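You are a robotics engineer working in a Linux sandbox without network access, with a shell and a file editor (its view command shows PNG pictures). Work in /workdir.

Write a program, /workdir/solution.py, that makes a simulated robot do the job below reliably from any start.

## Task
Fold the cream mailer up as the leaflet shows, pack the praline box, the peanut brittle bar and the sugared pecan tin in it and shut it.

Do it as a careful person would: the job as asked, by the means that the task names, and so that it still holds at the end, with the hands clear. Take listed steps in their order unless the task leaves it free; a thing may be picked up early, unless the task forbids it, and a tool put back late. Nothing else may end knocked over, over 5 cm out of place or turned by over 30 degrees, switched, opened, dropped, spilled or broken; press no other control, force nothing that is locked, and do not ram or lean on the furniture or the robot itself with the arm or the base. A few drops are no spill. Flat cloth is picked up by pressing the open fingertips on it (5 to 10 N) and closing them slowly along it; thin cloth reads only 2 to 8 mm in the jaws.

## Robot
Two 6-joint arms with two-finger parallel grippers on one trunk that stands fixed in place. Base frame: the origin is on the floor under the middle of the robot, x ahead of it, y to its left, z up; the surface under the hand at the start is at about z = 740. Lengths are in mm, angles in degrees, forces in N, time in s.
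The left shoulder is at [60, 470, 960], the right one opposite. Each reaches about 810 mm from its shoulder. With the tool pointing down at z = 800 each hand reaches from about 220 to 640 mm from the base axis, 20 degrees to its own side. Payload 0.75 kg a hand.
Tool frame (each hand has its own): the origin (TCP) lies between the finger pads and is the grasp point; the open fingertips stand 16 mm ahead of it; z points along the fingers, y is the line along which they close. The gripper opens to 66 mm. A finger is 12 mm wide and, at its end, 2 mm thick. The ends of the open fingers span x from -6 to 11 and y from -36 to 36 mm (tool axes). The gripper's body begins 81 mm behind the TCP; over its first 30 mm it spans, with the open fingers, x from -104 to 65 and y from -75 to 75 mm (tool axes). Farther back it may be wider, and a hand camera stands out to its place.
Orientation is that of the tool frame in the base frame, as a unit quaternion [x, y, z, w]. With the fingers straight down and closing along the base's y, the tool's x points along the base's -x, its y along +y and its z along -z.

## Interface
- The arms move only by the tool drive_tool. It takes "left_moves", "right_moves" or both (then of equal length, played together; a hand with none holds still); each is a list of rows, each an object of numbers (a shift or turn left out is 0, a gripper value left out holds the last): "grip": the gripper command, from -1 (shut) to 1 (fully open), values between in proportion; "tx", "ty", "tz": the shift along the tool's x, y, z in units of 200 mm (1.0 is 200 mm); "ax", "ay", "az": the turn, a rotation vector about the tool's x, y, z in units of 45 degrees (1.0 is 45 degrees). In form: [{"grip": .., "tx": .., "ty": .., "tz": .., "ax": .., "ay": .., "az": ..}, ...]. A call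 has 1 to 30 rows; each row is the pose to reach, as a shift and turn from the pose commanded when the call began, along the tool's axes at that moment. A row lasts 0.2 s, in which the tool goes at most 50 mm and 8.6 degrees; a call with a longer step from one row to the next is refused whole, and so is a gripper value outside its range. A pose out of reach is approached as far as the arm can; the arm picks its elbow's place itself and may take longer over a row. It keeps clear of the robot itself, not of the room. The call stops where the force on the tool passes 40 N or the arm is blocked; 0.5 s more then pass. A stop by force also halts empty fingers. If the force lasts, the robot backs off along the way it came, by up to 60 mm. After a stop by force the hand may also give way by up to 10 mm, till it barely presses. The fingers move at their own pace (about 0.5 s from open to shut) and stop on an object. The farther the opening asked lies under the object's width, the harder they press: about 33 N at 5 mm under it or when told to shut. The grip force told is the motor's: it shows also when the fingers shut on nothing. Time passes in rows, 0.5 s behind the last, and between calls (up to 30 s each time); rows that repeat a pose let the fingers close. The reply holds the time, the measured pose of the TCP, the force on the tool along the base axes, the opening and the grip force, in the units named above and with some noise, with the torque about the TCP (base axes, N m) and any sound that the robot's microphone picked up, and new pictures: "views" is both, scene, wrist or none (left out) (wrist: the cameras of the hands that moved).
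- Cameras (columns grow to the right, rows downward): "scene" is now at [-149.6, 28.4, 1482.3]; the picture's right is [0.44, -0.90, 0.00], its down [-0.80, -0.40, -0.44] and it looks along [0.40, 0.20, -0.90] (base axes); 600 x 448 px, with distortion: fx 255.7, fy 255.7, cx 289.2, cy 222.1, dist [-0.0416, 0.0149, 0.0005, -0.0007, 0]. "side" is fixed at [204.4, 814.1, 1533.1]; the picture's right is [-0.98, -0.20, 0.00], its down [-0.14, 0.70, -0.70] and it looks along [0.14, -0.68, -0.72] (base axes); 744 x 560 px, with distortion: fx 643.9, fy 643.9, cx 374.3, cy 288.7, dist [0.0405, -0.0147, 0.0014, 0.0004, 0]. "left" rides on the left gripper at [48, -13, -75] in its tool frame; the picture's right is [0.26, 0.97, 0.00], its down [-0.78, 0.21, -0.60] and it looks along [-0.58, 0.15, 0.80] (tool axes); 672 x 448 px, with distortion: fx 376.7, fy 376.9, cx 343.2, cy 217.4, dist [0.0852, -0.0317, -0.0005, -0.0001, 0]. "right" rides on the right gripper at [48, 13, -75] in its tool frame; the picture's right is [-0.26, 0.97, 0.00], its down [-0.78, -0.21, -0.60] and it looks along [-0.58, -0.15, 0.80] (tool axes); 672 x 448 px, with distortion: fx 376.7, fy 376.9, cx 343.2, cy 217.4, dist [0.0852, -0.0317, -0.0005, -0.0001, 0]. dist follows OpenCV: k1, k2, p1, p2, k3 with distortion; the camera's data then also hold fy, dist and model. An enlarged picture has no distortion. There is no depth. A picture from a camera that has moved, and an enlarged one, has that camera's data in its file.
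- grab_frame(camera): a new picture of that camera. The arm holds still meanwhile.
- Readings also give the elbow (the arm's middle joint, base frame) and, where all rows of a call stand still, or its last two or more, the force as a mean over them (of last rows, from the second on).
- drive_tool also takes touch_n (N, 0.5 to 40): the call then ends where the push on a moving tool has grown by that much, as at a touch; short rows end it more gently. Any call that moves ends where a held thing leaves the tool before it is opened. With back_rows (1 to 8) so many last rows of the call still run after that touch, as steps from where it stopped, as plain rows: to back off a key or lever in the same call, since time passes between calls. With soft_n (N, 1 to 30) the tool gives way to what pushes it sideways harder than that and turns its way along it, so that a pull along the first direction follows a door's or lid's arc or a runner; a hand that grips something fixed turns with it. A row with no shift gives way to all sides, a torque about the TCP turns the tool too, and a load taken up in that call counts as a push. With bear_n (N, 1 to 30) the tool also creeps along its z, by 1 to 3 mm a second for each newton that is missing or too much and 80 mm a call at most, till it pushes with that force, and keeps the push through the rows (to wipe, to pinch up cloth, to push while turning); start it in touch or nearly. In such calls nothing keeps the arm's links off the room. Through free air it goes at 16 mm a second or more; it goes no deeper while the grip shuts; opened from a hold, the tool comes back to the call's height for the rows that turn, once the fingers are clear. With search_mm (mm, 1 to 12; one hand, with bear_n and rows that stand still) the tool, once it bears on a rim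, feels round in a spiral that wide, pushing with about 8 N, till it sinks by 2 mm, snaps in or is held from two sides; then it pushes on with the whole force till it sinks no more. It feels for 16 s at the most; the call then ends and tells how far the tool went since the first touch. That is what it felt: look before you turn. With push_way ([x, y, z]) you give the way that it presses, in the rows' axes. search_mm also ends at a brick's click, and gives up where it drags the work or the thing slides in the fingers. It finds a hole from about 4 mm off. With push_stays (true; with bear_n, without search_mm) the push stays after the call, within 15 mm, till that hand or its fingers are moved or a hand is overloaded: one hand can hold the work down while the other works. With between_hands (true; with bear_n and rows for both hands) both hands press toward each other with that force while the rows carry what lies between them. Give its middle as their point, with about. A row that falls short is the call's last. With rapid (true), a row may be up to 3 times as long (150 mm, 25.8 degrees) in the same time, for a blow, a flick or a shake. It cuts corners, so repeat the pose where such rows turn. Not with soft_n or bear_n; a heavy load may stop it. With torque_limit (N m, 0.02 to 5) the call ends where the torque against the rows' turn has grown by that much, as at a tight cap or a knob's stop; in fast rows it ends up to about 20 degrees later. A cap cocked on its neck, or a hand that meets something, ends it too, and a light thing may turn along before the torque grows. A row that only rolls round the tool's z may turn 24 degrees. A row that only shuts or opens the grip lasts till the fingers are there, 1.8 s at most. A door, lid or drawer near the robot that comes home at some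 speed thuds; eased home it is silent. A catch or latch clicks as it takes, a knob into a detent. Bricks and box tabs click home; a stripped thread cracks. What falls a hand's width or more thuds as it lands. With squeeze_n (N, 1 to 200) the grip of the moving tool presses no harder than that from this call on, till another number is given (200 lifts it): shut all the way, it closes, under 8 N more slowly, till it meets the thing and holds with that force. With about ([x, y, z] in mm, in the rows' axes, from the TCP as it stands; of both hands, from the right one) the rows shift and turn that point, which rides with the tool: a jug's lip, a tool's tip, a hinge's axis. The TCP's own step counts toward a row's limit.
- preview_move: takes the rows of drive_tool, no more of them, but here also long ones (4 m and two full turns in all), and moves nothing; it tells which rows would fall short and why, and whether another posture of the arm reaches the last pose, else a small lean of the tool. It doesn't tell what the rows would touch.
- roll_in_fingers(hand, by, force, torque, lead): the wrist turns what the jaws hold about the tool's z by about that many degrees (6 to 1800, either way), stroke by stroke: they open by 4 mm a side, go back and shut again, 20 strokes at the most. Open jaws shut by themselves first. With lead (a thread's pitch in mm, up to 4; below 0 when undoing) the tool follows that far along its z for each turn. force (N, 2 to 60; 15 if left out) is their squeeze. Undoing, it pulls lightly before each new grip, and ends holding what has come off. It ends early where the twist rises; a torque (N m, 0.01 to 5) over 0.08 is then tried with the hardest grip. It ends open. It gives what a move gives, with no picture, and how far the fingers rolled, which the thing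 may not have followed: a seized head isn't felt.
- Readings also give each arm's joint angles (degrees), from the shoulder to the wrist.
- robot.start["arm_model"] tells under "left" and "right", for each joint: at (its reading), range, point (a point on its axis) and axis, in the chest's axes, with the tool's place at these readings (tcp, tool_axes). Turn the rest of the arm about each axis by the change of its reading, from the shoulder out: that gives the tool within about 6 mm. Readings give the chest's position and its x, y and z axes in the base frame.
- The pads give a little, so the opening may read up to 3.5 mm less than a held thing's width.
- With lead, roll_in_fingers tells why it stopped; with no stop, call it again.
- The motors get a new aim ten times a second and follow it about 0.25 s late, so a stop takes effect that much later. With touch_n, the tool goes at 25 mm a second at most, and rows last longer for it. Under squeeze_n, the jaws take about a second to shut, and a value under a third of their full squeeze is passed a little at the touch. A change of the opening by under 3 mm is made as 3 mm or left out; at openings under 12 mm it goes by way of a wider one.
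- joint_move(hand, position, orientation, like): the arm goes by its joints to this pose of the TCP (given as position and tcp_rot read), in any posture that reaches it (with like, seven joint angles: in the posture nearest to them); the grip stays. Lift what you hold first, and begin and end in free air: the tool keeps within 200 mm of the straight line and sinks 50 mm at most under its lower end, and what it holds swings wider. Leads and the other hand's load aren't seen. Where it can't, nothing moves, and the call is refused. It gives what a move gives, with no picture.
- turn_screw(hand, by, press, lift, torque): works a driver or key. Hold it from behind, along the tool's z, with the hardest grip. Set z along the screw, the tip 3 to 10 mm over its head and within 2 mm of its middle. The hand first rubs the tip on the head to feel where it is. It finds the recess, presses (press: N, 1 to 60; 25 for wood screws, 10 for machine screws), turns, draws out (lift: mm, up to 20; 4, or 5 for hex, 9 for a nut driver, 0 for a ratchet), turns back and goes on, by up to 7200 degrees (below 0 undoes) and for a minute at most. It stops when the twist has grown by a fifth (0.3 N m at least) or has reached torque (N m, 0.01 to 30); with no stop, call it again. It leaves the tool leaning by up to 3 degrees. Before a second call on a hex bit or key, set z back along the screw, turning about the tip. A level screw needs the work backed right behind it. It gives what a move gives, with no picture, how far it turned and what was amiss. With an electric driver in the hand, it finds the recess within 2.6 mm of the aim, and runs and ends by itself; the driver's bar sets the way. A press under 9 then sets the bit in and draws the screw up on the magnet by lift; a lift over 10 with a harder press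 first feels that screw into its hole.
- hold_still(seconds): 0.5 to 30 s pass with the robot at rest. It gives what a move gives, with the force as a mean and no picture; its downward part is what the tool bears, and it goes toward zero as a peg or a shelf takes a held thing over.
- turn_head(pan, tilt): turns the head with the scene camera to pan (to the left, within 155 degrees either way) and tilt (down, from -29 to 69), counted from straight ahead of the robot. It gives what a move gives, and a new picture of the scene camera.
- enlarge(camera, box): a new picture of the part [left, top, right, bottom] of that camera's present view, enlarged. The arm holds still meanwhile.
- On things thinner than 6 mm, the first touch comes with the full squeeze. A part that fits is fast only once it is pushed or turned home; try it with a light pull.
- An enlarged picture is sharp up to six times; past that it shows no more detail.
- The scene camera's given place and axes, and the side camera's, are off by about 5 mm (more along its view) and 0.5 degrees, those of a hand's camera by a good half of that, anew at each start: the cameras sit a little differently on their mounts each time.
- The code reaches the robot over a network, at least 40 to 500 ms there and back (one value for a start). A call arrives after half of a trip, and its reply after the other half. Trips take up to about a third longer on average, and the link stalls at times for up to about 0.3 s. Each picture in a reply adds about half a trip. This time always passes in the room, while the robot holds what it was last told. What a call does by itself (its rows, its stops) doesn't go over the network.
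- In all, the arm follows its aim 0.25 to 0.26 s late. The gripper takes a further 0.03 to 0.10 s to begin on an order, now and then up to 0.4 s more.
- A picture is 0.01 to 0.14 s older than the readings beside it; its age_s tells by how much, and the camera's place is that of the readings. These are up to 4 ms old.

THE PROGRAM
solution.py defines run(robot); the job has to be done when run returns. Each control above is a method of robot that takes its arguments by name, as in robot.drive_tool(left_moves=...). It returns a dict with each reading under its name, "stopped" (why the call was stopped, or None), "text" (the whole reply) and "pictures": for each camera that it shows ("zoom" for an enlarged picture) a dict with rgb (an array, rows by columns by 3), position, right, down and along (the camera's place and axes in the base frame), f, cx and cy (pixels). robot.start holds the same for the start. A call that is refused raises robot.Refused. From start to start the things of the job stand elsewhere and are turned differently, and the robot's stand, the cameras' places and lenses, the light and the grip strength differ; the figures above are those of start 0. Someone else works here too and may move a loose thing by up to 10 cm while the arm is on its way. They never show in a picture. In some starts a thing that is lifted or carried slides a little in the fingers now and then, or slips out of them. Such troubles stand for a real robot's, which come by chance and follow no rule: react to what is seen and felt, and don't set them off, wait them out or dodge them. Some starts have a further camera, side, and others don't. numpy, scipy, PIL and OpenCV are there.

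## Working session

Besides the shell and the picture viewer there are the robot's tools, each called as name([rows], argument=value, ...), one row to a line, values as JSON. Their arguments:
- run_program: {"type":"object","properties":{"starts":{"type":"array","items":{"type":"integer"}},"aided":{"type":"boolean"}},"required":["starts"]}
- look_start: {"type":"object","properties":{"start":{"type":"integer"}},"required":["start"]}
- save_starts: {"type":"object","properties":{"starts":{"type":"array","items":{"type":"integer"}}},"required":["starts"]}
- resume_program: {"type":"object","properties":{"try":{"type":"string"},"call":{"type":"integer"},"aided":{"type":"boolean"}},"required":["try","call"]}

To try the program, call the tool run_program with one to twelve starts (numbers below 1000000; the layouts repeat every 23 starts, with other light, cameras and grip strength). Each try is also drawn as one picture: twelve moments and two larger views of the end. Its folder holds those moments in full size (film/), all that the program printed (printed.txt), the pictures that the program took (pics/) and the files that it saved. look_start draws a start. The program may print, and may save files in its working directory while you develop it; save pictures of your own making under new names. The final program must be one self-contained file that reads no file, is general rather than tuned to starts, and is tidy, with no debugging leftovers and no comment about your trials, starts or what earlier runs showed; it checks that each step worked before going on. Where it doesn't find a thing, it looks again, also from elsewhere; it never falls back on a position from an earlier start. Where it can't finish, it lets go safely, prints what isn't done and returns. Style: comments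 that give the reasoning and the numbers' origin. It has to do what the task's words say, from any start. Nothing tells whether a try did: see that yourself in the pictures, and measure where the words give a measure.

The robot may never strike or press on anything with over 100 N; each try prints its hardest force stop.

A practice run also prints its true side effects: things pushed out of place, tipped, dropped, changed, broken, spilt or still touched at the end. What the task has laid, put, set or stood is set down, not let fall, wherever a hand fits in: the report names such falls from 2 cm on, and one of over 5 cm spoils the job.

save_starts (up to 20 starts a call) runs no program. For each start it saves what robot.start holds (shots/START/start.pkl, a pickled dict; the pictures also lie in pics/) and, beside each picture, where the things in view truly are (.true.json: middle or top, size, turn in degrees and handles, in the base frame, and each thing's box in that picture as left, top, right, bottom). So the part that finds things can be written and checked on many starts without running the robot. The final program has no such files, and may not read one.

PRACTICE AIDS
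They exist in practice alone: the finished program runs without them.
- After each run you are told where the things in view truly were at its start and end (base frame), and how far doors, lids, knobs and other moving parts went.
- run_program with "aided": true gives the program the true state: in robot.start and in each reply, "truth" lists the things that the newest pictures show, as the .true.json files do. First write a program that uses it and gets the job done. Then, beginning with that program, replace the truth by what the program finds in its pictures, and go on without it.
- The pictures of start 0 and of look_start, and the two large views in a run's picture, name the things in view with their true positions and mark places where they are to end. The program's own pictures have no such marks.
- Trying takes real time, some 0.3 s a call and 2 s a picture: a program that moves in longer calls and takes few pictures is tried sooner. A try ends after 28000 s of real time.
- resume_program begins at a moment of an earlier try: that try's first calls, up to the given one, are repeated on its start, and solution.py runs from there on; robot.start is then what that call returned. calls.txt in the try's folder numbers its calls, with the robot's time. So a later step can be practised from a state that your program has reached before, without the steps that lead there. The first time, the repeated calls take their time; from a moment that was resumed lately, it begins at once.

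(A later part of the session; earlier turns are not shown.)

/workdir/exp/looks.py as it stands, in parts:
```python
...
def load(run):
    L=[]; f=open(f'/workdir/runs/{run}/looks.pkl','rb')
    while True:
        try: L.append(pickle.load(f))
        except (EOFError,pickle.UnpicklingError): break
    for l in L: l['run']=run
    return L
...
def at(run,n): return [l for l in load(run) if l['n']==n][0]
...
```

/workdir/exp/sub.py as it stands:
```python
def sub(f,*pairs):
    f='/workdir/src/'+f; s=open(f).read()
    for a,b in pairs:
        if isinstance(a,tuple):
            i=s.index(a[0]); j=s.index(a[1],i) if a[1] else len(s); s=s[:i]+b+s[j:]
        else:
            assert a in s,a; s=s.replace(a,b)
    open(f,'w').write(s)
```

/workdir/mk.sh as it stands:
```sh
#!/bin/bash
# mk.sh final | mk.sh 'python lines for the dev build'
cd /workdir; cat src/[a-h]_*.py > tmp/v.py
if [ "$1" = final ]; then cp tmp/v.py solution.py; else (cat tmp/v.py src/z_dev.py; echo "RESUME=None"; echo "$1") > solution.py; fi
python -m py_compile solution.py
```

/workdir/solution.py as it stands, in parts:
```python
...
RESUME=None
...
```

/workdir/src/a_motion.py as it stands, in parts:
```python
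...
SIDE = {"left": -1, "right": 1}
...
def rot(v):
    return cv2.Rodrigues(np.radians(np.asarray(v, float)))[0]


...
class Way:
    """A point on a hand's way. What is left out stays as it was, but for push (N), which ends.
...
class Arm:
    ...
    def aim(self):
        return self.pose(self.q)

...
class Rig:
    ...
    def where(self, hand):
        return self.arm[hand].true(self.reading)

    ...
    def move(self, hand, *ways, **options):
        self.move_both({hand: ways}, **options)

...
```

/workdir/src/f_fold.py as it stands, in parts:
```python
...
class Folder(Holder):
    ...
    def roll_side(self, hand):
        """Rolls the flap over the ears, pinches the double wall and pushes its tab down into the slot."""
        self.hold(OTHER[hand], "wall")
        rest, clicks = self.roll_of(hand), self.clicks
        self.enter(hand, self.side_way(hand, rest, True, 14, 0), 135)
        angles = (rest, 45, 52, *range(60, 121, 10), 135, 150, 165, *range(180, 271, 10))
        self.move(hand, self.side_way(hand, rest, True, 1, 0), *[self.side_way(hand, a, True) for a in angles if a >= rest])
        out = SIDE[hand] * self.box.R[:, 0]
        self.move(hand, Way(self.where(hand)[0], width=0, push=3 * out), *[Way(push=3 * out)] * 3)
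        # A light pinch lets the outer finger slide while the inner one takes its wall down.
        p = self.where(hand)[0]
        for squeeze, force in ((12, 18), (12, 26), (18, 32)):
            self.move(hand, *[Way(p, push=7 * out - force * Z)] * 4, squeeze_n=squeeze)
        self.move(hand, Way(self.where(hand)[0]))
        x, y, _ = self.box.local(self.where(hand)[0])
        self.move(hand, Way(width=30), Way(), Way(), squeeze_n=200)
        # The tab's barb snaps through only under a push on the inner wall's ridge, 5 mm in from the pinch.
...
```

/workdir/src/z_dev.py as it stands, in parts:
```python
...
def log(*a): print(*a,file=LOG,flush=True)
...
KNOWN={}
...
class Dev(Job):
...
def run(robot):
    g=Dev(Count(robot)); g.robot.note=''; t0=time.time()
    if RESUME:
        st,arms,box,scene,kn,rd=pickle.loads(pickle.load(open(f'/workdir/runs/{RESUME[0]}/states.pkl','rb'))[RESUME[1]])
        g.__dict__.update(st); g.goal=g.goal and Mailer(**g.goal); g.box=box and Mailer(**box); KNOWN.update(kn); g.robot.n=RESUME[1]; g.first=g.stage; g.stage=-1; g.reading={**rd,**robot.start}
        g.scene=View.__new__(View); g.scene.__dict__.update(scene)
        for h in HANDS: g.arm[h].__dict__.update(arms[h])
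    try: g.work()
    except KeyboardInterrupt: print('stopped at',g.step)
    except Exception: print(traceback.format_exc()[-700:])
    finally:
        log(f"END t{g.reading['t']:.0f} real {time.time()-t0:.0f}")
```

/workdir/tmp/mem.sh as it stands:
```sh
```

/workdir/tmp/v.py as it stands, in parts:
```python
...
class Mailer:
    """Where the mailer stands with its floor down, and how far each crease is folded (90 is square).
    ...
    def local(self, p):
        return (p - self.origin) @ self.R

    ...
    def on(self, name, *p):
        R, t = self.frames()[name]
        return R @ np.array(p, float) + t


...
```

```bash
cd /workdir; awk '/crease the right side/{f=1} f' runs/063_start32/log.txt | head -60
```

```text
== #301 t569 crease the right side
  #306 feel_down R 196,-24,9 e-0,-2,2 w66 |
  #308 scoop R 191,-23,9 e1,-1,1 w66 |
  #310 scoop R 191,-22,15 e1,-0,-0 w66 | ro=2
  #312 scoop R 196,-22,10 e0,-0,0 w66 | mailer[382 -4  2 -90  0]
  #314 scoop R 190,-23,10 e-0,-1,2 w66 |
  #316 scoop R 158,-23,92 e-2,-1,0 w66 | ri=10 rT=11 ro=30
  #318 crease_side R 200,-23,38 e-1,-1,-0 w66 | ri=1 rT=1 ro=12
  #322 SEE q0.97 [375.9  -4.2] -90.2 ro13 rT-1 ri2 ERR [-0.4 -1.8] -0.1  (2s)
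== #322 t608 raise the right side
  #329 raise_side R 45,-13,124 e-2,-0,1 w66 | ri=7 rT=8 rfe=89 ro=89 ri=10 rT=12
  #332 raise_side R 165,-14,77 e-0,-1,0 w66 | ri=1 rT=1 ro=50 rfe=84
  #336 SEE q0.95 [376.4  -4.5] -90.1 ro51 rT3 ri-2 rbe85 ERR [-0.1 -1.5] -0.1 rbe+5 (2s)
== #336 t646 lock the right side
  #343 roll_side R 86,-18,26 e-5,0,6 w14 | ri=25 rT=88 rfe=89 ro=84 rbe=87 ri=98 ro=89 rT=74
  #345 roll_side R 89,-18,28 e3,-1,2 w8 | ri=111 rT=69 rbe=89
  #347 roll_side R 90,-20,26 e0,-2,-2 w8 |
  #349 roll_side R 90,-20,26 e1,-2,-2 w8 |
  #351 roll_side R 90,-20,26 e1,-2,-2 w8 |
  #353 roll_side R 90,-20,26 e0,0,0 w8 | mailer[381 -6  2 -91  0] ri=108 rT=72
  #355 roll_side R 91,-19,26 e1,1,1 w30 | rT=70
  #357 roll_side R 86,-22,78 e1,-2,3 w0 |
  #359 feel_down R 84,-23,64 e-1,-3,0 w0 | ri=106
  #361 feel_down R 84,-24,63 e-2,-4,3 w0 |
  #363 press R 83,-24,62 e-0,-0,-1 w0 |
  #367 roll_side R 81,-19,74 e-2,1,-1 w0 |
  #369 feel_down R 84,-20,63 e0,-1,-1 w0 |
  #371 feel_down R 82,-21,62 e-1,-1,2 w0 | rT=65 ri=73 ro=86
  #373 press R 80,-27,53 e-2,-6,-9 w0 | ri=96 ro=88
  #375 lift_off R 77,-28,63 e-3,-1,1 w0 | ri=67 rT=54 ro=79 rbe=85
  #377 roll_side R 87,-21,77 e0,-1,2 w0 | ri=65 rfe=84 rT=51 ro=52 rbe=80
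  #379 feel_down R 87,-21,67 e0,-1,3 w0 | ri=67
  #381 press R 87,-21,66 e-0,-0,-0 w0 |
  #385 roll_side R 81,-18,75 e-1,2,-0 w0 |
  #387 feel_down R 81,-19,68 e-1,1,4 w0 |
  #389 press R 82,-19,68 e0,-0,-0 w0 |
  #395 SEE q0.97 [373.8  -7.1] -91.2 ro52 rT59 ri54 rfe81 ERR [-0.8 -2. ] -0.1 ri-11 (2s)
== #395 t732 lock the right side
  #400 roll_side R 80,-17,61 e0,0,0 w41 | STOP stopped in row 13 (right hand): the force on the tool passed mailer[382 -4  1 -90  0] ri=7 rfe=112 rT=106 rbe=87
TROUBLE the arm was stopped: stopped in row 13 (right hand): the force on the tool passed its limit at 48 N (the readings are from after the stop); the commanded pose is now the measured one
  #402 retreat R 78,-17,61 e-1,-1,0 w53 | ri=22 rfe=84 rT=93 ro=49 rbe=80
  #404 leave R 230,-20,107 e-1,0,-3 w53 | rT=63 ri=15
  #407 retreat L -42,-35,42 e5,7,6 w14 | mailer[386 -6  4 -90  3] f=82
  #409 leave L -223,-32,121 e6,8,11 w14 | mailer[386 -6  1 -90  0]
  #411 SEE q0.95 [379.7  -6.6] -90.8 f82 rT51 ri27 ERR [-0.6 -1.3] -0.2 rT-12 ri+12 rbe+4 (4s)
== #411 t765 lock the right side
  #412 SEE q0.94 [379.7  -6.5] -90.8  ERR [-0.7 -1.3] -0.2 rT-12 ri+12 rbe+4 (0s)
  #417 hold_wall L -45,-50,37 e0,-0,-0 w2 |
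  #419 hold_wall L -45,-46,37 e0,-1,-1 w2 | mailer[384 -7  1 -91  0] f=88
  #421 hold_wall L -45,-46,37 e0,0,-0 w2 |
  #422 SEE q0.93 [377.8  -7.4] -91.0 f89 ERR [-0.7 -1.6] -0.2 rT-13 ri+12 rbe+5 (1s)
  #427 roll_side R 79,-14,60 e0,0,0 w43 | STOP stopped in row 18 (right hand): the force on the tool passed mailer[387 -4  1 -89  0] ri=4 rfe=114 rT=110 rbe=90
TROUBLE the arm was stopped: stopped in row 18 (right hand): the force on the tool passed its limit at 47 N (the readings are from after the stop); the commanded pose is now the measured one
  #429 retreat R 80,-15,60 e0,-1,-0 w55 | ri=16 rfe=83 rT=98 ro=44 rbe=80
  #431 leave R 230,-21,108 e-1,-3,-2 w55 | rT=67 ri=9
  #434 retreat L -45,-37,45 e3,5,8 w14 | mailer[389 -5  4 -90  4] f=82
  #436 leave L -221,-34,126 e8,7,16 w14 | mailer[388 -6  1 -90  0]
  #437 joint  ro=47
  #438 SEE q0.94 [381.5  -6.1] -90.8 f82 rT57 ri18 ERR [-0.7 -1.6] -0.3 rT-10 ri+9 rbe+4 (4s)
== #438 t818 lock the right side
```

```bash
cd /workdir; for r in runs/063_start{23,24,25,28,29,39,45} runs/062_start{13,8,4}; do echo "### $r"; awk '/^==/{f=0} /^==.*lock the/{c++; if(c<=2) f=1} f' $r/log.txt | grep -v "lift_off\|feel_down" | cut -c1-150 | awk 'BEGIN{n=0} /^==/{n=0} {n++; if(n<=11) print}'; done
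```

```text
### runs/063_start23
== #433 t663 lock the right side
  #440 roll_side R 85,-17,26 e-6,1,6 w18 | rT=91 ri=11 rfe=89 ro=90 rbe=89 ri=79 rT=87
  #442 roll_side R 90,-18,27 e5,-0,1 w8 | ri=110 rT=70
  #444 roll_side R 90,-18,27 e0,-0,-0 w8 |
  #446 roll_side R 90,-18,27 e1,-0,-0 w9 |
  #448 roll_side R 91,-18,27 e1,-0,-0 w9 | ri=106 rT=75
  #450 roll_side R 91,-19,27 e0,-1,-0 w9 |
  #452 roll_side R 91,-18,27 e0,-1,-0 w30 | ri=104
  #454 roll_side R 86,-18,75 e-0,0,-0 w0 |
  #460 press R 86,-19,65 e1,-0,0 w0 | rT=83 ri=96
  #466 SEE q0.92 [374.4  -0.6] -90.8 ro90 rT93 ri86 rbe87 ERR [-1.   0.6] -0.0 rT+10 ri-10 rfe-5 (2s)
== #517 t792 lock the left side
  #524 roll_side L -85,-16,28 e6,2,7 w19 | lT=86 li=12 lfe=89 lo=89 lbe=89 li=76 lT=88
  #526 roll_side L -90,-17,30 e-5,-1,2 w8 | mailer[377  1  2 -91  0] li=109 lT=72
  #528 roll_side L -91,-17,29 e-0,-0,-0 w9 |
  #530 roll_side L -91,-18,29 e-1,-0,-1 w9 | li=103 lT=78
  #532 roll_side L -91,-18,29 e-1,-1,-1 w8 |
  #534 roll_side L -91,-18,29 e0,-0,0 w8 | heard: click li=100 lT=80
  #536 roll_side L -91,-18,29 e-0,-0,0 w31 |
  #540 SEE q0.92 [374.7   2.5] -90.7 lo90 lT96 li83 ERR [-0.9  0.1] -0.1 lT+16 li-17 lfe-4 (2s)
### runs/063_start24
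== #332 t534 lock the right side
  #339 roll_side R 86,-18,27 e-5,0,6 w13 | rT=92 ri=11 rfe=89 ro=89 rbe=89 ri=103 rT=71
  #341 roll_side R 89,-19,28 e3,-1,1 w8 | mailer[376 -5  2 -89  0] ri=107
  #343 roll_side R 90,-21,26 e1,-2,-2 w9 | rT=74
  #345 roll_side R 90,-21,26 e1,-3,-2 w9 | ri=104
  #347 roll_side R 90,-21,26 e1,-3,-2 w9 | rT=78
  #349 roll_side R 90,-21,26 e0,0,0 w9 | ri=102
  #351 roll_side R 91,-21,26 e1,-0,0 w30 |
  #353 roll_side R 84,-20,75 e-1,1,0 w0 |
  #359 press R 85,-22,65 e1,-1,0 w0 |
  #365 SEE q0.94 [371.7  -7.5] -90.1 ro90 rT90 ri88 ERR [-0.8 -1.3] -0.1 ri-7 rfe-5 rbe-7 (2s)
== #418 t670 lock the left side
  #425 roll_side L -87,-17,27 e4,1,6 w13 | lT=90 li=11 lfe=90 lo=90 lbe=90 li=102 lT=72
  #427 roll_side L -90,-17,28 e-3,-1,1 w8 | mailer[376 -2  3 -90  1] li=107 lT=74
  #429 roll_side L -91,-19,26 e-1,-2,-2 w9 | mailer[375 -1  1 -89  0]
  #431 roll_side L -92,-20,26 e-1,-2,-2 w9 |
  #433 roll_side L -92,-20,26 e-1,-2,-3 w9 | li=103 lT=77
  #435 roll_side L -92,-20,26 e-0,-0,0 w9 |
  #437 roll_side L -92,-20,26 e-1,-0,0 w29 | li=101
  #439 roll_side L -87,-21,76 e-0,-1,1 w0 |
  #443 press L -87,-21,66 e-0,-0,-0 w0 |
  #449 SEE q0.95 [371.6  -2.4] -89.4 lo90 lT97 li82 ERR [-0.9 -1.6] 0.0 lT+7 li-14 lfe-4 lbe-9 (2s)
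### runs/063_start25
== #376 t515 lock the right side
  #383 roll_side R 86,-18,27 e-5,0,7 w12 | rT=95 ri=10 rfe=89 ro=90 rbe=89 ri=104 rT=70
  #385 roll_side R 88,-18,28 e2,-0,0 w8 | ri=111
  #387 roll_side R 89,-19,27 e1,-1,-1 w9 |
  #389 roll_side R 89,-19,26 e1,-1,-1 w9 | mailer[382 -10  1 -91  0]
  #391 roll_side R 89,-19,26 e1,-1,-2 w9 | ri=106 rT=74
  #393 roll_side R 89,-19,26 e0,-0,0 w9 |
  #395 roll_side R 89,-19,26 e-0,0,0 w30 | ri=104
  #397 roll_side R 83,-21,76 e-1,-1,1 w0 |
  #403 press R 82,-21,60 e-1,-0,-2 w0 |
  #409 SEE q0.97 [378.9  -7.1] -90.7 ro90 rT96 ri82 ERR [-1.5  0.1] -0.3 rT+16 ri-16 rbe-7 (2s)
== #463 t638 lock the left side
  #470 roll_side L -86,-18,27 e5,0,6 w14 | lT=86 li=12 lfe=89 lo=90 lbe=89 li=100 lT=73
  #472 roll_side L -89,-18,28 e-3,-1,1 w8 | li=111 lT=69
  #474 roll_side L -90,-20,26 e-1,-2,-2 w8 |
  #476 roll_side L -90,-20,26 e-1,-2,-2 w8 |
  #478 roll_side L -90,-20,26 e-1,-2,-2 w8 | mailer[380 -3  2 -90  0]
  #480 roll_side L -90,-20,27 e-0,-0,1 w8 |
  #482 roll_side L -90,-20,27 e-0,-0,1 w30 | li=96
  #484 roll_side L -85,-18,75 e1,2,0 w0 | li=64 lfe=84 lT=50 lo=51 lbe=78
  #488 press L -86,-20,67 e-0,-0,0 w0 |
  #492 roll_side L -84,-19,73 e0,1,-2 w0 |
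### runs/063_start28
== #281 t447 lock the right side
  #288 roll_side R 86,-18,26 e-5,-0,6 w14 | rT=93 ri=11 rfe=89 ro=90 rbe=89 ri=100 rT=73
  #290 roll_side R 89,-19,28 e3,-0,2 w8 | mailer[386  7  3 -91  1] ri=111 rT=69
  #292 roll_side R 90,-22,26 e1,-3,-3 w9 | mailer[384  6  1 -92  0]
  #294 roll_side R 90,-22,25 e1,-4,-3 w9 | ri=108 rT=72
  #296 roll_side R 91,-22,25 e1,-4,-4 w9 |
  #298 roll_side R 91,-22,26 e-0,0,1 w9 | ri=105 rT=75
  #300 roll_side R 91,-22,26 e0,0,1 w30 |
  #302 roll_side R 85,-22,76 e-1,-0,1 w0 |
  #306 press R 86,-22,66 e0,-0,-0 w0 |
  #312 SEE q0.94 [377.8  -0.1] -92.2 ro90 rT96 ri83 ERR [-1.   0.1] 0.1 rT+15 ri-15 rfe-5 rbe-8 (2s)
== #363 t570 lock the left side
  #370 roll_side L -85,-18,27 e6,-0,6 w17 | lT=92 li=11 lfe=90 lo=90 lbe=90 li=89 lT=80
  #372 roll_side L -89,-19,28 e-4,-1,1 w8 | mailer[385  8  2 -92  0] li=109 lT=71
  #374 roll_side L -90,-19,27 e-1,-1,-1 w8 |
  #376 roll_side L -90,-20,27 e-1,-1,-1 w9 |
  #378 roll_side L -90,-20,26 e-1,-1,-2 w9 | li=104 lT=76
  #380 roll_side L -90,-20,26 e-0,0,0 w9 |
  #382 roll_side L -91,-20,26 e-1,0,0 w31 |
  #384 roll_side L -84,-20,76 e1,-0,1 w0 |
  #390 press L -84,-24,62 e-0,-4,-3 w0 |
  #396 SEE q0.94 [378.3   2.4] -92.2 lo90 lT95 li83 ERR [-0.9  0.1] 0.2 lT+6 li-13 lbe-9 (2s)
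### runs/063_start29
== #338 t500 lock the right side
  #345 roll_side R 90,-17,26 e-2,1,6 w9 | rT=90 ri=12 rfe=89 ro=89 rbe=89 ri=111 rT=70
  #347 roll_side R 91,-18,27 e1,-1,1 w8 | ri=107 rT=73
  #349 roll_side R 92,-20,26 e1,-2,-1 w9 |
  #351 roll_side R 92,-20,26 e1,-2,-2 w9 |
  #353 roll_side R 92,-20,26 e1,-2,-2 w9 | ri=104 rT=76
  #355 roll_side R 92,-20,26 e-0,-0,0 w9 |
  #357 roll_side R 92,-20,26 e0,0,0 w30 |
  #359 roll_side R 86,-21,75 e-2,-1,0 w0 |
  #365 press R 86,-22,64 e-0,-0,-0 w0 |
  #371 SEE q0.92 [376.2  -1.6] -90.1 ro90 rT97 ri82 ERR [-1.2  0.8] 0.1 rT+9 ri-10 rfe-4 (2s)
== #422 t624 lock the left side
  #429 roll_side L -86,-18,27 e5,-0,6 w16 | lT=93 li=11 lfe=89 lo=88 lbe=89 li=93 lT=78
  #431 roll_side L -90,-18,28 e-4,-0,2 w8 | li=110 lT=70
  #433 roll_side L -91,-20,27 e-1,-2,-2 w9 | mailer[378  3  1 -90  0]
  #435 roll_side L -91,-20,27 e-1,-2,-2 w9 | li=108 lT=72
  #437 roll_side L -91,-20,26 e-1,-2,-2 w9 | li=105 lT=76
  #439 roll_side L -91,-20,26 e-0,0,-0 w9 |
  #441 roll_side L -91,-20,26 e-0,0,0 w30 |
  #443 roll_side L -86,-19,75 e-0,1,0 w0 |
  #447 press L -87,-20,67 e-1,-0,-0 w0 |
  #453 SEE q0.94 [376.1   1.9] -89.7 lo90 lT97 li81 ERR [-1.1  0.9] 0.2 lT+16 li-18 (2s)
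### runs/063_start39
== #372 t572 lock the right side
  #379 roll_side R 88,-17,27 e-3,1,6 w13 | rT=90 ri=12 rfe=89 ro=90 rbe=89 ri=100 rT=73
  #381 roll_side R 90,-17,28 e2,0,1 w8 | ri=110 rT=70
  #383 roll_side R 92,-19,27 e1,-1,-1 w9 |
  #385 roll_side R 92,-19,27 e1,-1,-2 w9 | ri=107 rT=73
  #387 roll_side R 92,-19,26 e2,-1,-2 w8 |
  #389 roll_side R 92,-19,26 e-0,-1,-0 w8 | mailer[375 -3  2 -91  0]
  #391 roll_side R 93,-19,26 e1,-1,-0 w30 | ri=104 rT=75
  #393 roll_side R 87,-19,76 e-0,0,1 w0 |
  #397 press R 88,-21,66 e1,-0,-1 w0 | rT=85 ri=95
  #403 SEE q0.94 [375.5  -2.4] -90.9 ro90 rT92 ri87 ERR [-1.1  0.2] 0.1 rT+7 ri-7 rbe-9 (2s)
== #454 t704 lock the left side
  #461 roll_side L -86,-17,27 e5,1,6 w18 | lT=92 li=11 lfe=89 lo=88 lbe=89 li=78 lT=88
  #463 roll_side L -91,-18,28 e-5,-0,1 w8 | li=109 lT=71
  #465 roll_side L -91,-18,28 e-0,0,-0 w9 |
  #467 roll_side L -92,-18,28 e-1,-0,-0 w9 | li=103 lT=77
  #469 roll_side L -92,-18,27 e-1,-0,-1 w9 | li=101 lT=80
  #471 roll_side L -92,-19,27 e-0,-1,-0 w9 | heard: click mailer[376  0  2 -91  0]
  #473 roll_side L -92,-18,27 e-0,-0,-0 w31 |
  #477 SEE q0.94 [376.9   0.4] -90.5 lo90 lT92 li86 ERR [-0.9  0.6] 0.1 lT+12 li-13 lbe-9 (2s)
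### runs/063_start45
== #319 t601 lock the right side
  #326 roll_side R 86,-17,27 e-5,1,6 w17 | ri=21 rT=90 rfe=89 ro=85 rbe=87 ri=86 ro=89 rT=82
  #328 roll_side R 90,-17,27 e4,-0,1 w8 | ri=106 rT=74
  #330 roll_side R 91,-18,27 e1,-1,-1 w9 |
  #332 roll_side R 91,-18,26 e1,-1,-1 w9 | ri=102 rT=78
  #334 roll_side R 91,-18,26 e1,-1,-2 w9 | heard: click mailer[378 -3  1 -90  0] ri=100 rT=81
  #336 roll_side R 91,-19,26 e0,-0,0 w9 |
  #338 roll_side R 91,-18,26 e0,0,0 w30 |
  #342 SEE q0.95 [373.9  -2.5] -90.0 ro90 rT98 ri81 ERR [-1.3  0.4] 0.1 rT+17 ri-17 (2s)
== #393 t744 lock the left side
  #400 roll_side L -88,-17,27 e3,1,6 w12 | lT=91 li=12 lfe=89 lo=90 lbe=89 li=106 lT=70
  #402 roll_side L -90,-17,28 e-2,-1,1 w8 | mailer[379  1  2 -90  0] li=111
  #404 roll_side L -91,-18,26 e-1,-1,-2 w9 |
  #406 roll_side L -91,-18,26 e-1,-1,-2 w9 | li=107 lT=73
  #408 roll_side L -91,-19,26 e-1,-1,-2 w9 | li=102 lT=78
  #410 roll_side L -92,-19,26 e-0,-0,0 w9 |
  #412 roll_side L -93,-19,26 e-2,-0,0 w30 | li=100
  #414 roll_side L -85,-19,76 e2,-0,1 w0 |
  #422 press L -83,-21,56 e1,-1,-3 w0 |
  #428 SEE q0.96 [373.9   1.8] -89.6 lo90 lT98 li80 ERR [-1.1  0.1] 0.3 lT+18 li-18 (2s)
### runs/062_start13
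== #328 t507 lock the right side
  #335 roll_side R 85,-18,26 e-6,-0,5 w18 | ri=23 rT=89 rfe=89 ro=84 rbe=87 ri=84 ro=89 rT=83
  #337 roll_side R 90,-18,26 e4,-0,0 w8 | ri=109 rT=71 rbe=89
  #339 roll_side R 90,-18,26 e0,0,-0 w9 |
  #341 roll_side R 90,-18,25 e1,0,-1 w9 | ri=105 rT=76
  #343 roll_side R 90,-18,25 e1,0,-1 w8 |
  #345 roll_side R 90,-19,25 e-0,-0,-0 w8 |
  #347 roll_side R 92,-19,25 e1,-1,0 w30 | ri=102
  #349 roll_side R 85,-18,75 e-0,1,0 w0 |
  #355 press R 84,-18,65 e0,0,-0 w0 |
  #361 SEE q0.99 [376.3   1.8] -91.6 ro90 rT97 ri82 ERR [-1.1  0.8] -0.0 rT+15 ri-16 rfe-4 rbe-7 (1s)
== #412 t633 lock the left side
  #419 roll_side L -85,-17,28 e6,1,7 w18 | lT=90 li=12 lfe=90 lo=90 lbe=90 mailer[372  2  2 -93  0] li=82 lT=84
  #421 roll_side L -90,-18,28 e-5,-1,1 w8 | li=110 lT=70
  #423 roll_side L -90,-18,28 e-0,-0,-0 w9 |
  #425 roll_side L -91,-18,28 e-1,-0,-0 w9 | li=108 lT=72
  #427 roll_side L -91,-18,27 e-1,-0,-1 w8 |
  #429 roll_side L -91,-19,27 e-0,-1,-0 w8 | li=105 lT=75
  #431 roll_side L -91,-19,27 e-1,-1,-0 w29 |
  #433 roll_side L -86,-18,74 e-1,1,-1 w0 |
  #439 press L -86,-19,65 e-1,-0,0 w0 |
  #445 SEE q0.99 [373.9   4.7] -91.6 lo90 lT96 li82 ERR [-1.3  0.4] 0.1 lT+16 li-16 lbe-10 (1s)
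### runs/062_start8
== #308 t463 lock the right side
  #315 roll_side R 88,-18,26 e-3,-0,6 w13 | ri=17 rT=92 rfe=89 ro=85 rbe=87 ri=104 ro=90 rT=70 rbe=89
  #317 roll_side R 91,-18,27 e3,0,0 w8 | mailer[378 -3  2 -90  0] rT=77
  #319 roll_side R 92,-18,26 e1,-0,-1 w9 |
  #321 roll_side R 92,-18,26 e1,-0,-1 w9 | ri=101 rT=80
  #323 roll_side R 92,-18,26 e1,-0,-1 w8 | heard: click
  #325 roll_side R 92,-19,25 e-1,-1,-0 w8 |
  #327 roll_side R 92,-19,26 e-0,-0,-0 w30 | ri=98
  #331 SEE q0.93 [381.7  -3.8] -90.1 ro90 rT98 ri81 ERR [-1.3 -0. ] -0.1 rT+16 ri-17 rbe-6 (2s)
== #384 t580 lock the left side
  #391 roll_side L -85,-17,27 e6,1,6 w17 | lT=89 li=12 lfe=89 lo=90 lbe=89 li=88 lT=81
  #393 roll_side L -89,-17,27 e-4,-0,0 w8 | li=109 lT=71
  #395 roll_side L -89,-17,27 e-0,0,-0 w8 |
  #397 roll_side L -90,-17,27 e-1,0,-0 w9 | li=106 lT=74
  #399 roll_side L -90,-17,26 e-1,0,-0 w8 |
  #401 roll_side L -90,-18,26 e-0,-1,-0 w8 | mailer[378 -1  2 -90  0]
  #403 roll_side L -92,-18,26 e-2,-1,-0 w30 | li=103
  #405 roll_side L -85,-18,76 e0,1,1 w0 |
  #411 press L -86,-20,65 e-1,-0,-0 w0 |
  #417 SEE q0.92 [381.6  -1.1] -89.9 lo90 lT92 li87 ERR [-1.5 -0.3] 0.1 li-6 lbe-5 (2s)
### runs/062_start4
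== #264 t428 lock the right side
  #271 roll_side R 86,-17,27 e-5,1,6 w15 | rT=90 ri=11 rfe=89 ro=89 rbe=89 ri=94 rT=76
  #273 roll_side R 90,-18,28 e4,-1,1 w8 | mailer[367 -3  2 -91  0] ri=110 rT=70
  #275 roll_side R 91,-18,27 e1,-1,-1 w8 |
  #277 roll_side R 91,-18,27 e1,-1,-1 w8 |
  #279 roll_side R 91,-18,27 e1,-1,-2 w8 | ri=108 rT=73
  #281 roll_side R 91,-19,26 e-0,-0,-0 w8 |
  #283 roll_side R 92,-19,26 e1,-0,-0 w30 | ri=105
  #285 roll_side R 85,-19,75 e-1,-0,-0 w0 |
  #293 press R 83,-21,59 e0,-0,-0 w0 |
  #299 SEE q1.00 [368.7  -4. ] -91.6 ro90 rT100 ri78 rbe86 ERR [-1.1  0.4] -0.1 rT+20 ri-20 (1s)
== #350 t551 lock the left side
  #357 roll_side L -86,-17,27 e5,1,7 w18 | lT=91 li=11 lfe=89 lo=90 lbe=89 li=80 lT=86
  #361 roll_side L -91,-17,30 e-5,0,3 w8 | STOP stopped in row 2 (left hand): the held thing left the tool;  li=105 lT=75
  #363 roll_side L -92,-18,30 e-2,-2,-1 w8 | mailer[366  0  2 -92  0]
  #365 roll_side L -93,-19,29 e-2,-2,-1 w9 |
  #367 roll_side L -93,-19,29 e-3,-2,-1 w8 |
  #369 roll_side L -93,-19,31 e0,-0,2 w8 |
  #371 roll_side L -91,-17,37 e2,2,8 w30 | li=103
  #373 roll_side L -85,-16,86 e4,3,11 w0 |
  #377 press L -85,-19,76 e-1,-3,2 w0 |
  #381 roll_side L -83,-16,86 e4,2,11 w0 |
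```

```bash
cd /workdir; pkill -f mem.sh; python - <<'E'
import sys; sys.path.insert(0,'exp')
from sub import sub
sub('z_dev.py',("""        st,arms,box,scene,kn,rd=pickle.loads(pickle.load(open(f'/workdir/runs/{RESUME[0]}/states.pkl','rb'))[RESUME[1]])
""","""        cands=[(r,n,pickle.loads(pickle.load(open(f'/workdir/runs/{r}/states.pkl','rb'))[n])) for r,n in (RESUME if isinstance(RESUME,list) else [RESUME])]
        cands=[c for c in cands if os.path.basename(os.getcwd()).split('start')[1].split('_')[0]==c[0].split('start')[1].split('_')[0]] or cands
        r_,n_,(st,arms,box,scene,kn,rd)=min(cands,key=lambda c:abs(c[2][5]['t']-robot.start.get('t',c[2][5]['t']))); log('RESUMED',r_,n_)
"""),("g.robot.n=RESUME[1]","g.robot.n=n_"))
E
python - <<'E'
import sys; sys.path.insert(0,'/workdir/exp')
from looks import *
l=at('063_start25',518)
for t in l['truth'][:8]: print(t)
E
ls runs | tail -30; sed -n '465,485p' runs/063_start25/calls.txt | cut -c1-200
```

```text
{'name': 'cream mailer', 'centre': [380.0, -3.0, 742.0], 'size': [186.0, 88.0, 3.0], 'yaw': -90.0, 'tilt': 0, 'foot_top_z': [740.0, 743.0]}
{'name': 'praline box', 'centre': [403.0, 347.0, 748.0], 'size': [95.0, 50.0, 16.0], 'yaw': -38.0, 'tilt': 0, 'foot_top_z': [740.0, 756.0]}
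{'name': 'cream mailer inside', 'top': [384.0, -3.0, 743.0], 'size': [142.0, 61.0], 'yaw': -90.0}
{'name': 'peanut brittle bar', 'centre': [635.0, -218.0, 748.0], 'size': [100.0, 40.0, 16.0], 'yaw': 145.0, 'tilt': 0, 'foot_top_z': [740.0, 756.0]}
{'name': 'sugared pecan tin', 'centre': [400.0, -352.0, 748.0], 'size': [53.0, 53.0, 16.0], 'yaw': -169.0, 'tilt': 0, 'foot_top_z': [740.0, 756.0]}
{'name': 'cream mailer right front ear', 'centre': [354.0, -93.0, 772.0], 'handles': [[367.0, -94.0, 768.0]], 'moves': 'turns', 'axis': [-0.02, 0.0, 1.0], 'pivot': [335.0, -93.0, 774.0], 'now': 89.3, 'shut_open': [90.0, 0.0]}
{'name': 'cream mailer right inner wall', 'centre': [379.0, -90.0, 775.0], 'handles': [[379.0, -89.0, 752.0]], 'moves': 'turns', 'axis': [-1.0, 0.01, 0.0], 'pivot': [379.0, -90.0, 806.0], 'now': 98.3, 'shut_open': [90.0, 0.0]}
{'name': 'cream mailer front wall', 'centre': [335.0, -3.0, 773.0], 'moves': 'turns', 'axis': [0.01, 1.0, 0.0], 'pivot': [336.0, -3.0, 741.0], 'now': 88.7, 'shut_open': [90.0, 0.0]}
058_start4
058_start8
058_start9
059_start0
059_start15
059_start4
059_start9
060_start0
060_start15
060_start4
061_start13
061_start22
061_start3
061_start8
062_start0
062_start13
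062_start22
062_start3
062_start4
062_start8
063_start23
063_start24
063_start25
063_start28
063_start29
063_start32
063_start38
063_start39
063_start41
063_start45
465 642.9 s preview_move
466 645.8 s drive_tool
467 645.9 s preview_move
468 652.5 s drive_tool
469 652.5 s preview_move
470 655.1 s drive_tool
471 655.2 s preview_move
472 656.6 s drive_tool
473 656.6 s preview_move
474 658.6 s drive_tool
475 658.6 s preview_move
476 660.2 s drive_tool
477 660.3 s preview_move
478 661.7 s drive_tool
479 661.7 s preview_move
480 663.5 s drive_tool
481 663.5 s preview_move
482 664.9 s drive_tool
483 665.0 s preview_move
484 667.1 s drive_tool
485 667.2 s preview_move
```

```bash
cd /workdir; python - <<'E'
import sys; sys.path.insert(0,'exp')
from sub import sub
sub('f_fold.py',("""        out = SIDE[hand] * self.box.R[:, 0]
        self.move(hand, Way(self.where(hand)[0], width=0, push=3 * out)""","""        self.lock_side(hand, clicks)

    def lock_side(self, hand, clicks):
        out = SIDE[hand] * self.box.R[:, 0]
        self.move(hand, Way(self.where(hand)[0], width=0, push=3 * out)"""))
E
cat > exp/x_lock.py <<'E'
def tab(s,hand,tag):
    a={k:KNOWN[hand+' '+k] for k in('outer','top','inner')}
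    b=Mailer([0,0,0],np.eye(3),{hand+' '+k:v for k,v in a.items()}); p=b.on(hand+' inner',SIDE[hand]*227,0,1.5)
    w=s.box.local(s.where(hand)[0])
    print(f"{tag}: o{a['outer']:.1f} T{a['top']:.1f} i{a['inner']:.1f} tab {abs(p[0]):.1f},{p[2]:.1f} hand {w} w{s.reading[hand+'_width']:.1f} g{s.reading[hand+'_grasp_force']:.0f} F{np.array(s.reading[hand+'_contact_force'])@s.box.R} c{s.clicks}")
def lockA(s,hand,clicks):
    out = SIDE[hand] * s.box.R[:, 0]; tab(s,hand,'rolled')
    s.move(hand, Way(s.where(hand)[0], width=0, push=3 * out), *[Way(push=3 * out)] * 3); tab(s,hand,'pinch')
    p = s.where(hand)[0]
    for squeeze in (18,14,11,9,7,5,3):
        s.move(hand, *[Way(p, push=2*out- 30 * Z)] * 3, squeeze_n=squeeze); tab(s,hand,f'sq{squeeze}')
        if s.where(hand)[0][2]<p[2]-8: break
    s.move(hand, Way(s.where(hand)[0])); tab(s,hand,'relax')
    s.move(hand, Way(width=30), Way(), Way(), squeeze_n=200); tab(s,hand,'open')
    raise KeyboardInterrupt
def lockB(s,hand,clicks):
    out = SIDE[hand] * s.box.R[:, 0]; tab(s,hand,'rolled')
    s.move(hand, Way(s.where(hand)[0], width=0, push=3 * out), *[Way(push=3 * out)] * 3); tab(s,hand,'pinch')
    p,R = s.where(hand); R0=s.arm[hand].aim[1]
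    for lean in (4,8,12):
        R=rot(-SIDE[hand]*lean*s.box.R[:,1])@R0
        s.move(hand, Way(p,R,push=3*out-12*Z),*[Way(push=3*out-12*Z)]*2); tab(s,hand,f'lean{lean}')
    for squeeze in (18,12,8):
        s.move(hand, *[Way(p, push=6*out- 28 * Z)] * 3, squeeze_n=squeeze); tab(s,hand,f'sq{squeeze}')
        if s.where(hand)[0][2]<p[2]-8: break
    s.move(hand, Way(s.where(hand)[0])); tab(s,hand,'relax')
    s.move(hand, Way(width=30), Way(), Way(), squeeze_n=200); tab(s,hand,'open')
    raise KeyboardInterrupt
RESUME=[('063_start25',463),('063_start32',336)]
Dev.TRIES=1
E
./mk.sh 'exec(open("/workdir/exp/x_lock.py").read()); Dev.lock_side=lockA'
```

```text
(no output)
```

resume_program(try="063_start25", call=463, aided=true)

```text
start 25: the program ran to its end; ended at 669 s after 27 calls; force stops 0; side effects: gift box front is still touched; picture: runs/064_start25/film.png
truly, at the start (base frame, mm): cream mailer middle [393.0, 25.0, 741.0], turned -55.0 degrees; praline box middle [513.0, 268.0, 748.0], turned -62.0 degrees; cream mailer inside top [397.0, 27.0, 743.0], turned -55.0 degrees; peanut brittle bar middle [635.0, -218.0, 748.0], turned 145.0 degrees; sugared pecan tin middle [400.0, -270.0, 748.0], turned -157.0 degrees; cream mailer left outer wall middle [321.0, 127.0, 741.0], turned to -0.0 degrees (shut 90.0, open 0.0); cream mailer left wall top middle [301.0, 156.0, 741.0], turned to -0.0 degrees (shut 90.0, open 0.0); cream mailer left back ear middle [391.0, 157.0, 741.0], turned to 0.0 degrees (shut 90.0, open 0.0); cream mailer left front ear middle [270.0, 71.0, 741.0], turned to -0.0 degrees (shut 90.0, open 0.0); cream mailer left inner wall middle [281.0, 183.0, 741.0], turned to -0.0 degrees (shut 90.0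, open 0.0); cream mailer back wall middle [455.0, 69.0, 741.0], turned to -0.0 degrees (shut 90.0, open 0.0); cream mailer front wall middle [332.0, -18.0, 741.0], turned to 0.0 degrees (shut 90.0, open 0.0); cream mailer left lid wing middle [454.0, 196.0, 741.0], turned to 0.0 degrees (shut 90.0, open 0.0); cream mailer lid middle [515.0, 112.0, 741.0], turned to -0.0 degrees (shut 90.0, open 0.0); cream mailer right front ear middle [396.0, -106.0, 741.0], turned to -0.0 degrees (shut 90.0, open 0.0); cream mailer right back ear middle [517.0, -21.0, 741.0], turned to 0.0 degrees (shut 90.0, open 0.0)
truly, at the end (base frame, mm): cream mailer middle [378.0, -3.0, 742.0], turned -90.0 degrees; praline box middle [403.0, 347.0, 748.0], turned -38.0 degrees; cream mailer inside top [382.0, -3.0, 743.0], turned -90.0 degrees; peanut brittle bar middle [635.0, -218.0, 748.0], turned 145.0 degrees; sugared pecan tin middle [400.0, -352.0, 748.0], turned -169.0 degrees; cream mailer left front ear middle [352.0, 87.0, 772.0], turned to 89.3 degrees (shut 90.0, open 0.0); cream mailer left inner wall middle [378.0, 84.0, 775.0], turned to 99.5 degrees (shut 90.0, open 0.0); cream mailer left outer wall middle [378.0, 91.0, 773.0], turned to 89.6 degrees (shut 90.0, open 0.0); cream mailer left wall top middle [378.0, 87.0, 805.0], turned to 79.8 degrees (shut 90.0, open 0.0); cream mailer right front ear middle [353.0, -93.0, 772.0], turned to 89.3 degrees (shut 90.0, open 0.0); cream mailer right inner wall middle [378.0, -89.0, 775.0], turned to 98.3 degrees (shut 90.0, open 0.0); cream mailer left back ear middle [413.0, 87.0, 776.0], turned to 89.2 degrees (shut 90.0, open 0.0); cream mailer front wall middle [333.0, -3.0, 773.0], turned to 88.5 degrees (shut 90.0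, open 0.0); cream mailer right wall top middle [378.0, -93.0, 805.0], turned to 81.0 degrees (shut 90.0, open 0.0); cream mailer right outer wall middle [378.0, -96.0, 773.0], turned to 89.6 degrees (shut 90.0, open 0.0); cream mailer right back ear middle [414.0, -93.0, 776.0], turned to 89.2 degrees (shut 90.0, open 0.0)
truly, parts that move: cream mailer left outer wall turns from 90 (shut) to 0 (open) degrees: -0 at the start, -0 to 90.4 on the way, 89.6 at the end; cream mailer left wall top turns from 90 (shut) to 0 (open) degrees: -0 at the start, -0 to 88.6 on the way, 79.8 at the end; cream mailer left back ear turns from 90 (shut) to 0 (open) degrees: 0 at the start, -9.9 to 135 on the way, 89.2 at the end; cream mailer left front ear turns from 90 (shut) to 0 (open) degrees: -0 at the start, -14.8 to 137.5 on the way, 89.3 at the end; cream mailer left inner wall turns from 90 (shut) to 0 (open) degrees: -0 at the start, -0 to 110.4 on the way, 99.5 at the end; cream mailer back wall turns from 90 (shut) to 0 (open) degrees: -0 at the start, -0 to 141 on the way, 71.6 at the end; cream mailer front wall turns from 90 (shut) to 0 (open) degrees: 0 at the start, 0 to 142 on the way, 88.5 at the end; cream mailer left lid wing turns from 90 (shut) to 0 (open) degrees: 0 at the start, 0 to 0 on the way, 0 at the end
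rolled: o89.8 T70.4 i107.5 tab 84.7,3.0 hand [-88.9 -18.3  27.7] w12.1 g1 F[-0.4 -0.6  0.4] c1
pinch: o90.0 T69.7 i110.4 tab 87.1,3.0 hand [-89.3 -18.8  29.6] w8.2 g33 F[-4.6 -3.2  0.6] c1
sq18: o89.8 T73.7 i106.5 tab 87.1,2.6 hand [-89.8 -21.4  27.1] w8.5 g18 F[ 2.7  3.4 15.2] c1
sq14: o89.8 T74.6 i105.6 tab 87.1,2.5 hand [-89.9 -21.6  27. ] w8.7 g14 F[ 2.7  2.8 15.7] c1
sq11: o89.8 T75.2 i105.1 tab 87.2,2.4 hand [-90.1 -21.7  27. ] w8.7 g13 F[ 2.1  3.8 16.2] c1
sq9: o89.8 T76.6 i103.7 tab 87.1,2.3 hand [-90.  -21.8  26.8] w8.8 g10 F[ 4.   4.9 17.2] c1
sq7: o89.7 T79.7 i100.6 tab 87.0,1.9 hand [-90.4 -22.   26.3] w9.0 g7 F[ 1.5  2.9 15.7] c1
sq5: o89.7 T80.2 i100.2 tab 87.1,1.9 hand [-90.5 -22.3  26.1] w9.0 g8 F[ 1.8  2.1 16.7] c2
sq3: o89.7 T80.2 i100.2 tab 87.1,1.9 hand [-90.6 -22.6  25. ] w9.4 g4 F[ 5.4  4.4 14.6] c2
relax: o89.7 T80.2 i100.2 tab 87.1,1.9 hand [-90.6 -22.4  25.2] w9.2 g4 F[ 0.5  2.6 -0.8] c2
open: o89.6 T79.8 i99.5 tab 85.9,1.9 hand [-88.3 -22.4  26. ] w30.1 g0 F[ 2.2  5.4 -2.8] c2
stopped at lock the left side
```

resume_program(try="063_start32", call=336, aided=true)

```text
start 32: the program ran to its end; ended at 689 s after 27 calls; force stops 0; side effects: gift box front is still touched; picture: runs/065_start32/film.png
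truly, at the start (base frame, mm): cream mailer middle [379.0, -192.0, 741.0], turned -64.0 degrees; praline box middle [528.0, 174.0, 748.0], turned -74.0 degrees; cream mailer inside top [383.0, -190.0, 743.0], turned -64.0 degrees; peanut brittle bar middle [637.0, -479.0, 748.0], turned 50.0 degrees; sugared pecan tin middle [351.0, -407.0, 748.0], turned 122.0 degrees; cream mailer left inner wall middle [293.0, -18.0, 741.0], turned to -0.0 degrees (shut 90.0, open 0.0); cream mailer left wall top middle [308.0, -48.0, 741.0], turned to -0.0 degrees (shut 90.0, open 0.0); cream mailer left outer wall middle [324.0, -80.0, 741.0], turned to -0.0 degrees (shut 90.0, open 0.0); cream mailer left back ear middle [397.0, -61.0, 741.0], turned to 0.0 degrees (shut 90.0, open 0.0); cream mailer left front ear middle [265.0, -127.0, 741.0], turned to -0.0 degrees (shut 90.0, open 0.0); cream mailer left lid wing middle [466.0, -32.0, 741.0], turned to 0.0 degrees (shut 90.0, open 0.0); cream mailer back wall middle [447.0, -158.0, 741.0], turned to -0.0 degrees (shut 90.0, open 0.0); cream mailer front wall middle [311.0, -225.0, 741.0], turned to 0.0 degrees (shut 90.0, open 0.0); cream mailer right front ear middle [361.0, -322.0, 741.0], turned to -0.0 degrees (shut 90.0, open 0.0); cream mailer lid middle [513.0, -126.0, 741.0], turned to -0.0 degrees (shut 90.0, open 0.0); cream mailer right outer wall middle [434.0, -304.0, 741.0], turned to -0.0 degrees (shut 90.0, open 0.0)
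truly, at the end (base frame, mm): cream mailer middle [381.0, -6.0, 742.0], turned -91.0 degrees; praline box middle [404.0, 349.0, 748.0], turned -60.0 degrees; cream mailer inside top [385.0, -6.0, 743.0], turned -91.0 degrees; peanut brittle bar middle [637.0, -479.0, 748.0], turned 50.0 degrees; sugared pecan tin middle [343.0, -430.0, 748.0], turned 118.0 degrees; cream mailer right front ear middle [354.0, -96.0, 772.0], turned to 89.3 degrees (shut 90.0, open 0.0); cream mailer right inner wall middle [380.0, -93.0, 775.0], turned to 97.7 degrees (shut 90.0, open 0.0); cream mailer right outer wall middle [380.0, -100.0, 773.0], turned to 89.6 degrees (shut 90.0, open 0.0); cream mailer right wall top middle [380.0, -97.0, 805.0], turned to 81.5 degrees (shut 90.0, open 0.0); cream mailer left front ear middle [356.0, 86.0, 772.0], turned to 83.9 degrees (shut 90.0, open 0.0); cream mailer front wall middle [336.0, -6.0, 773.0], turned to 87.7 degrees (shut 90.0, open 0.0); cream mailer right back ear middle [414.0, -97.0, 776.0], turned to 89.2 degrees (shut 90.0, open 0.0); cream mailer left back ear middle [417.0, 86.0, 775.0], turned to 80.1 degrees (shut 90.0, open 0.0); cream mailer left outer wall middle [382.0, 119.0, 742.0], turned to 0.8 degrees (shut 90.0, open 0.0); cream mailer back wall middle [434.0, -7.0, 772.0], turned to 73.3 degrees (shut 90.0, open 0.0); cream mailer right lid wing middle [454.0, -112.0, 841.0], turned to 0.1 degrees (shut 90.0, open 0.0)
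truly, parts that move: cream mailer left inner wall turns from 90 (shut) to 0 (open) degrees: -0 at the start, -0 to -0 on the way, 0 at the end; cream mailer left wall top turns from 90 (shut) to 0 (open) degrees: -0 at the start, -0 to 0.1 on the way, 0.1 at the end; cream mailer left outer wall turns from 90 (shut) to 0 (open) degrees: -0 at the start, -0 to 1.3 on the way, 0.8 at the end; cream mailer left back ear turns from 90 (shut) to 0 (open) degrees: 0 at the start, -10.4 to 137 on the way, 80.1 at the end; cream mailer left front ear turns from 90 (shut) to 0 (open) degrees: -0 at the start, -5.9 to 143.3 on the way, 83.9 at the end; cream mailer left lid wing turns from 90 (shut) to 0 (open) degrees: 0 at the start, 0 to 0 on the way, 0 at the end; cream mailer back wall turns from 90 (shut) to 0 (open) degrees: -0 at the start, -0 to 141.3 on the way, 73.3 at the end; cream mailer front wall turns from 90 (shut) to 0 (open) degrees: 0 at the start, 0 to 137.7 on the way, 87.7 at the end
rolled: o89.1 T76.9 i93.7 tab 76.4,3.3 hand [ 85.8 -17.7  26.6] w15.4 g19 F[-7.8  3.7 -0.2] c0
pinch: o90.0 T75.1 i105.1 tab 87.0,2.4 hand [ 89.9 -18.1  28.4] w8.4 g29 F[ 6.1 -3.9 -0.4] c0
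sq18: o89.7 T76.8 i103.5 tab 87.1,2.3 hand [ 90.  -19.3  25.3] w8.7 g19 F[-9.1  5.5 15.8] c0
sq14: o89.7 T78.4 i101.9 tab 87.1,2.1 hand [ 90.1 -19.4  25. ] w8.7 g15 F[-7.4  2.4 14.8] c0
sq11: o89.7 T80.3 i100.1 tab 87.1,1.9 hand [ 90.2 -19.6  24.9] w8.7 g12 F[-7.9  4.3 16.1] c1
sq9: o89.6 T80.9 i99.4 tab 87.0,1.8 hand [ 90.3 -19.6  24.7] w9.0 g9 F[-8.4  5.1 14.7] c1
sq7: o89.6 T81.5 i98.9 tab 87.1,1.7 hand [ 90.5 -19.6  24.8] w9.0 g9 F[-7.8  4.1 15.3] c1
sq5: o89.6 T81.8 i98.5 tab 87.0,1.7 hand [ 90.6 -19.7  24.5] w9.0 g6 F[-9.   6.9 15.7] c1
sq3: o89.6 T81.9 i98.5 tab 87.1,1.7 hand [ 91.  -19.6  23.8] w9.3 g4 F[-10.5   6.1  13.4] c1
relax: o89.6 T81.9 i98.5 tab 87.1,1.7 hand [ 91.1 -19.7  23.5] w9.0 g4 F[0.1 0.1 6. ] c1
open: o89.6 T81.5 i97.7 tab 85.8,1.7 hand [ 91.1 -19.1  23.2] w30.2 g0 F[-0.8  1.7  2.5] c1
stopped at lock the right side
```

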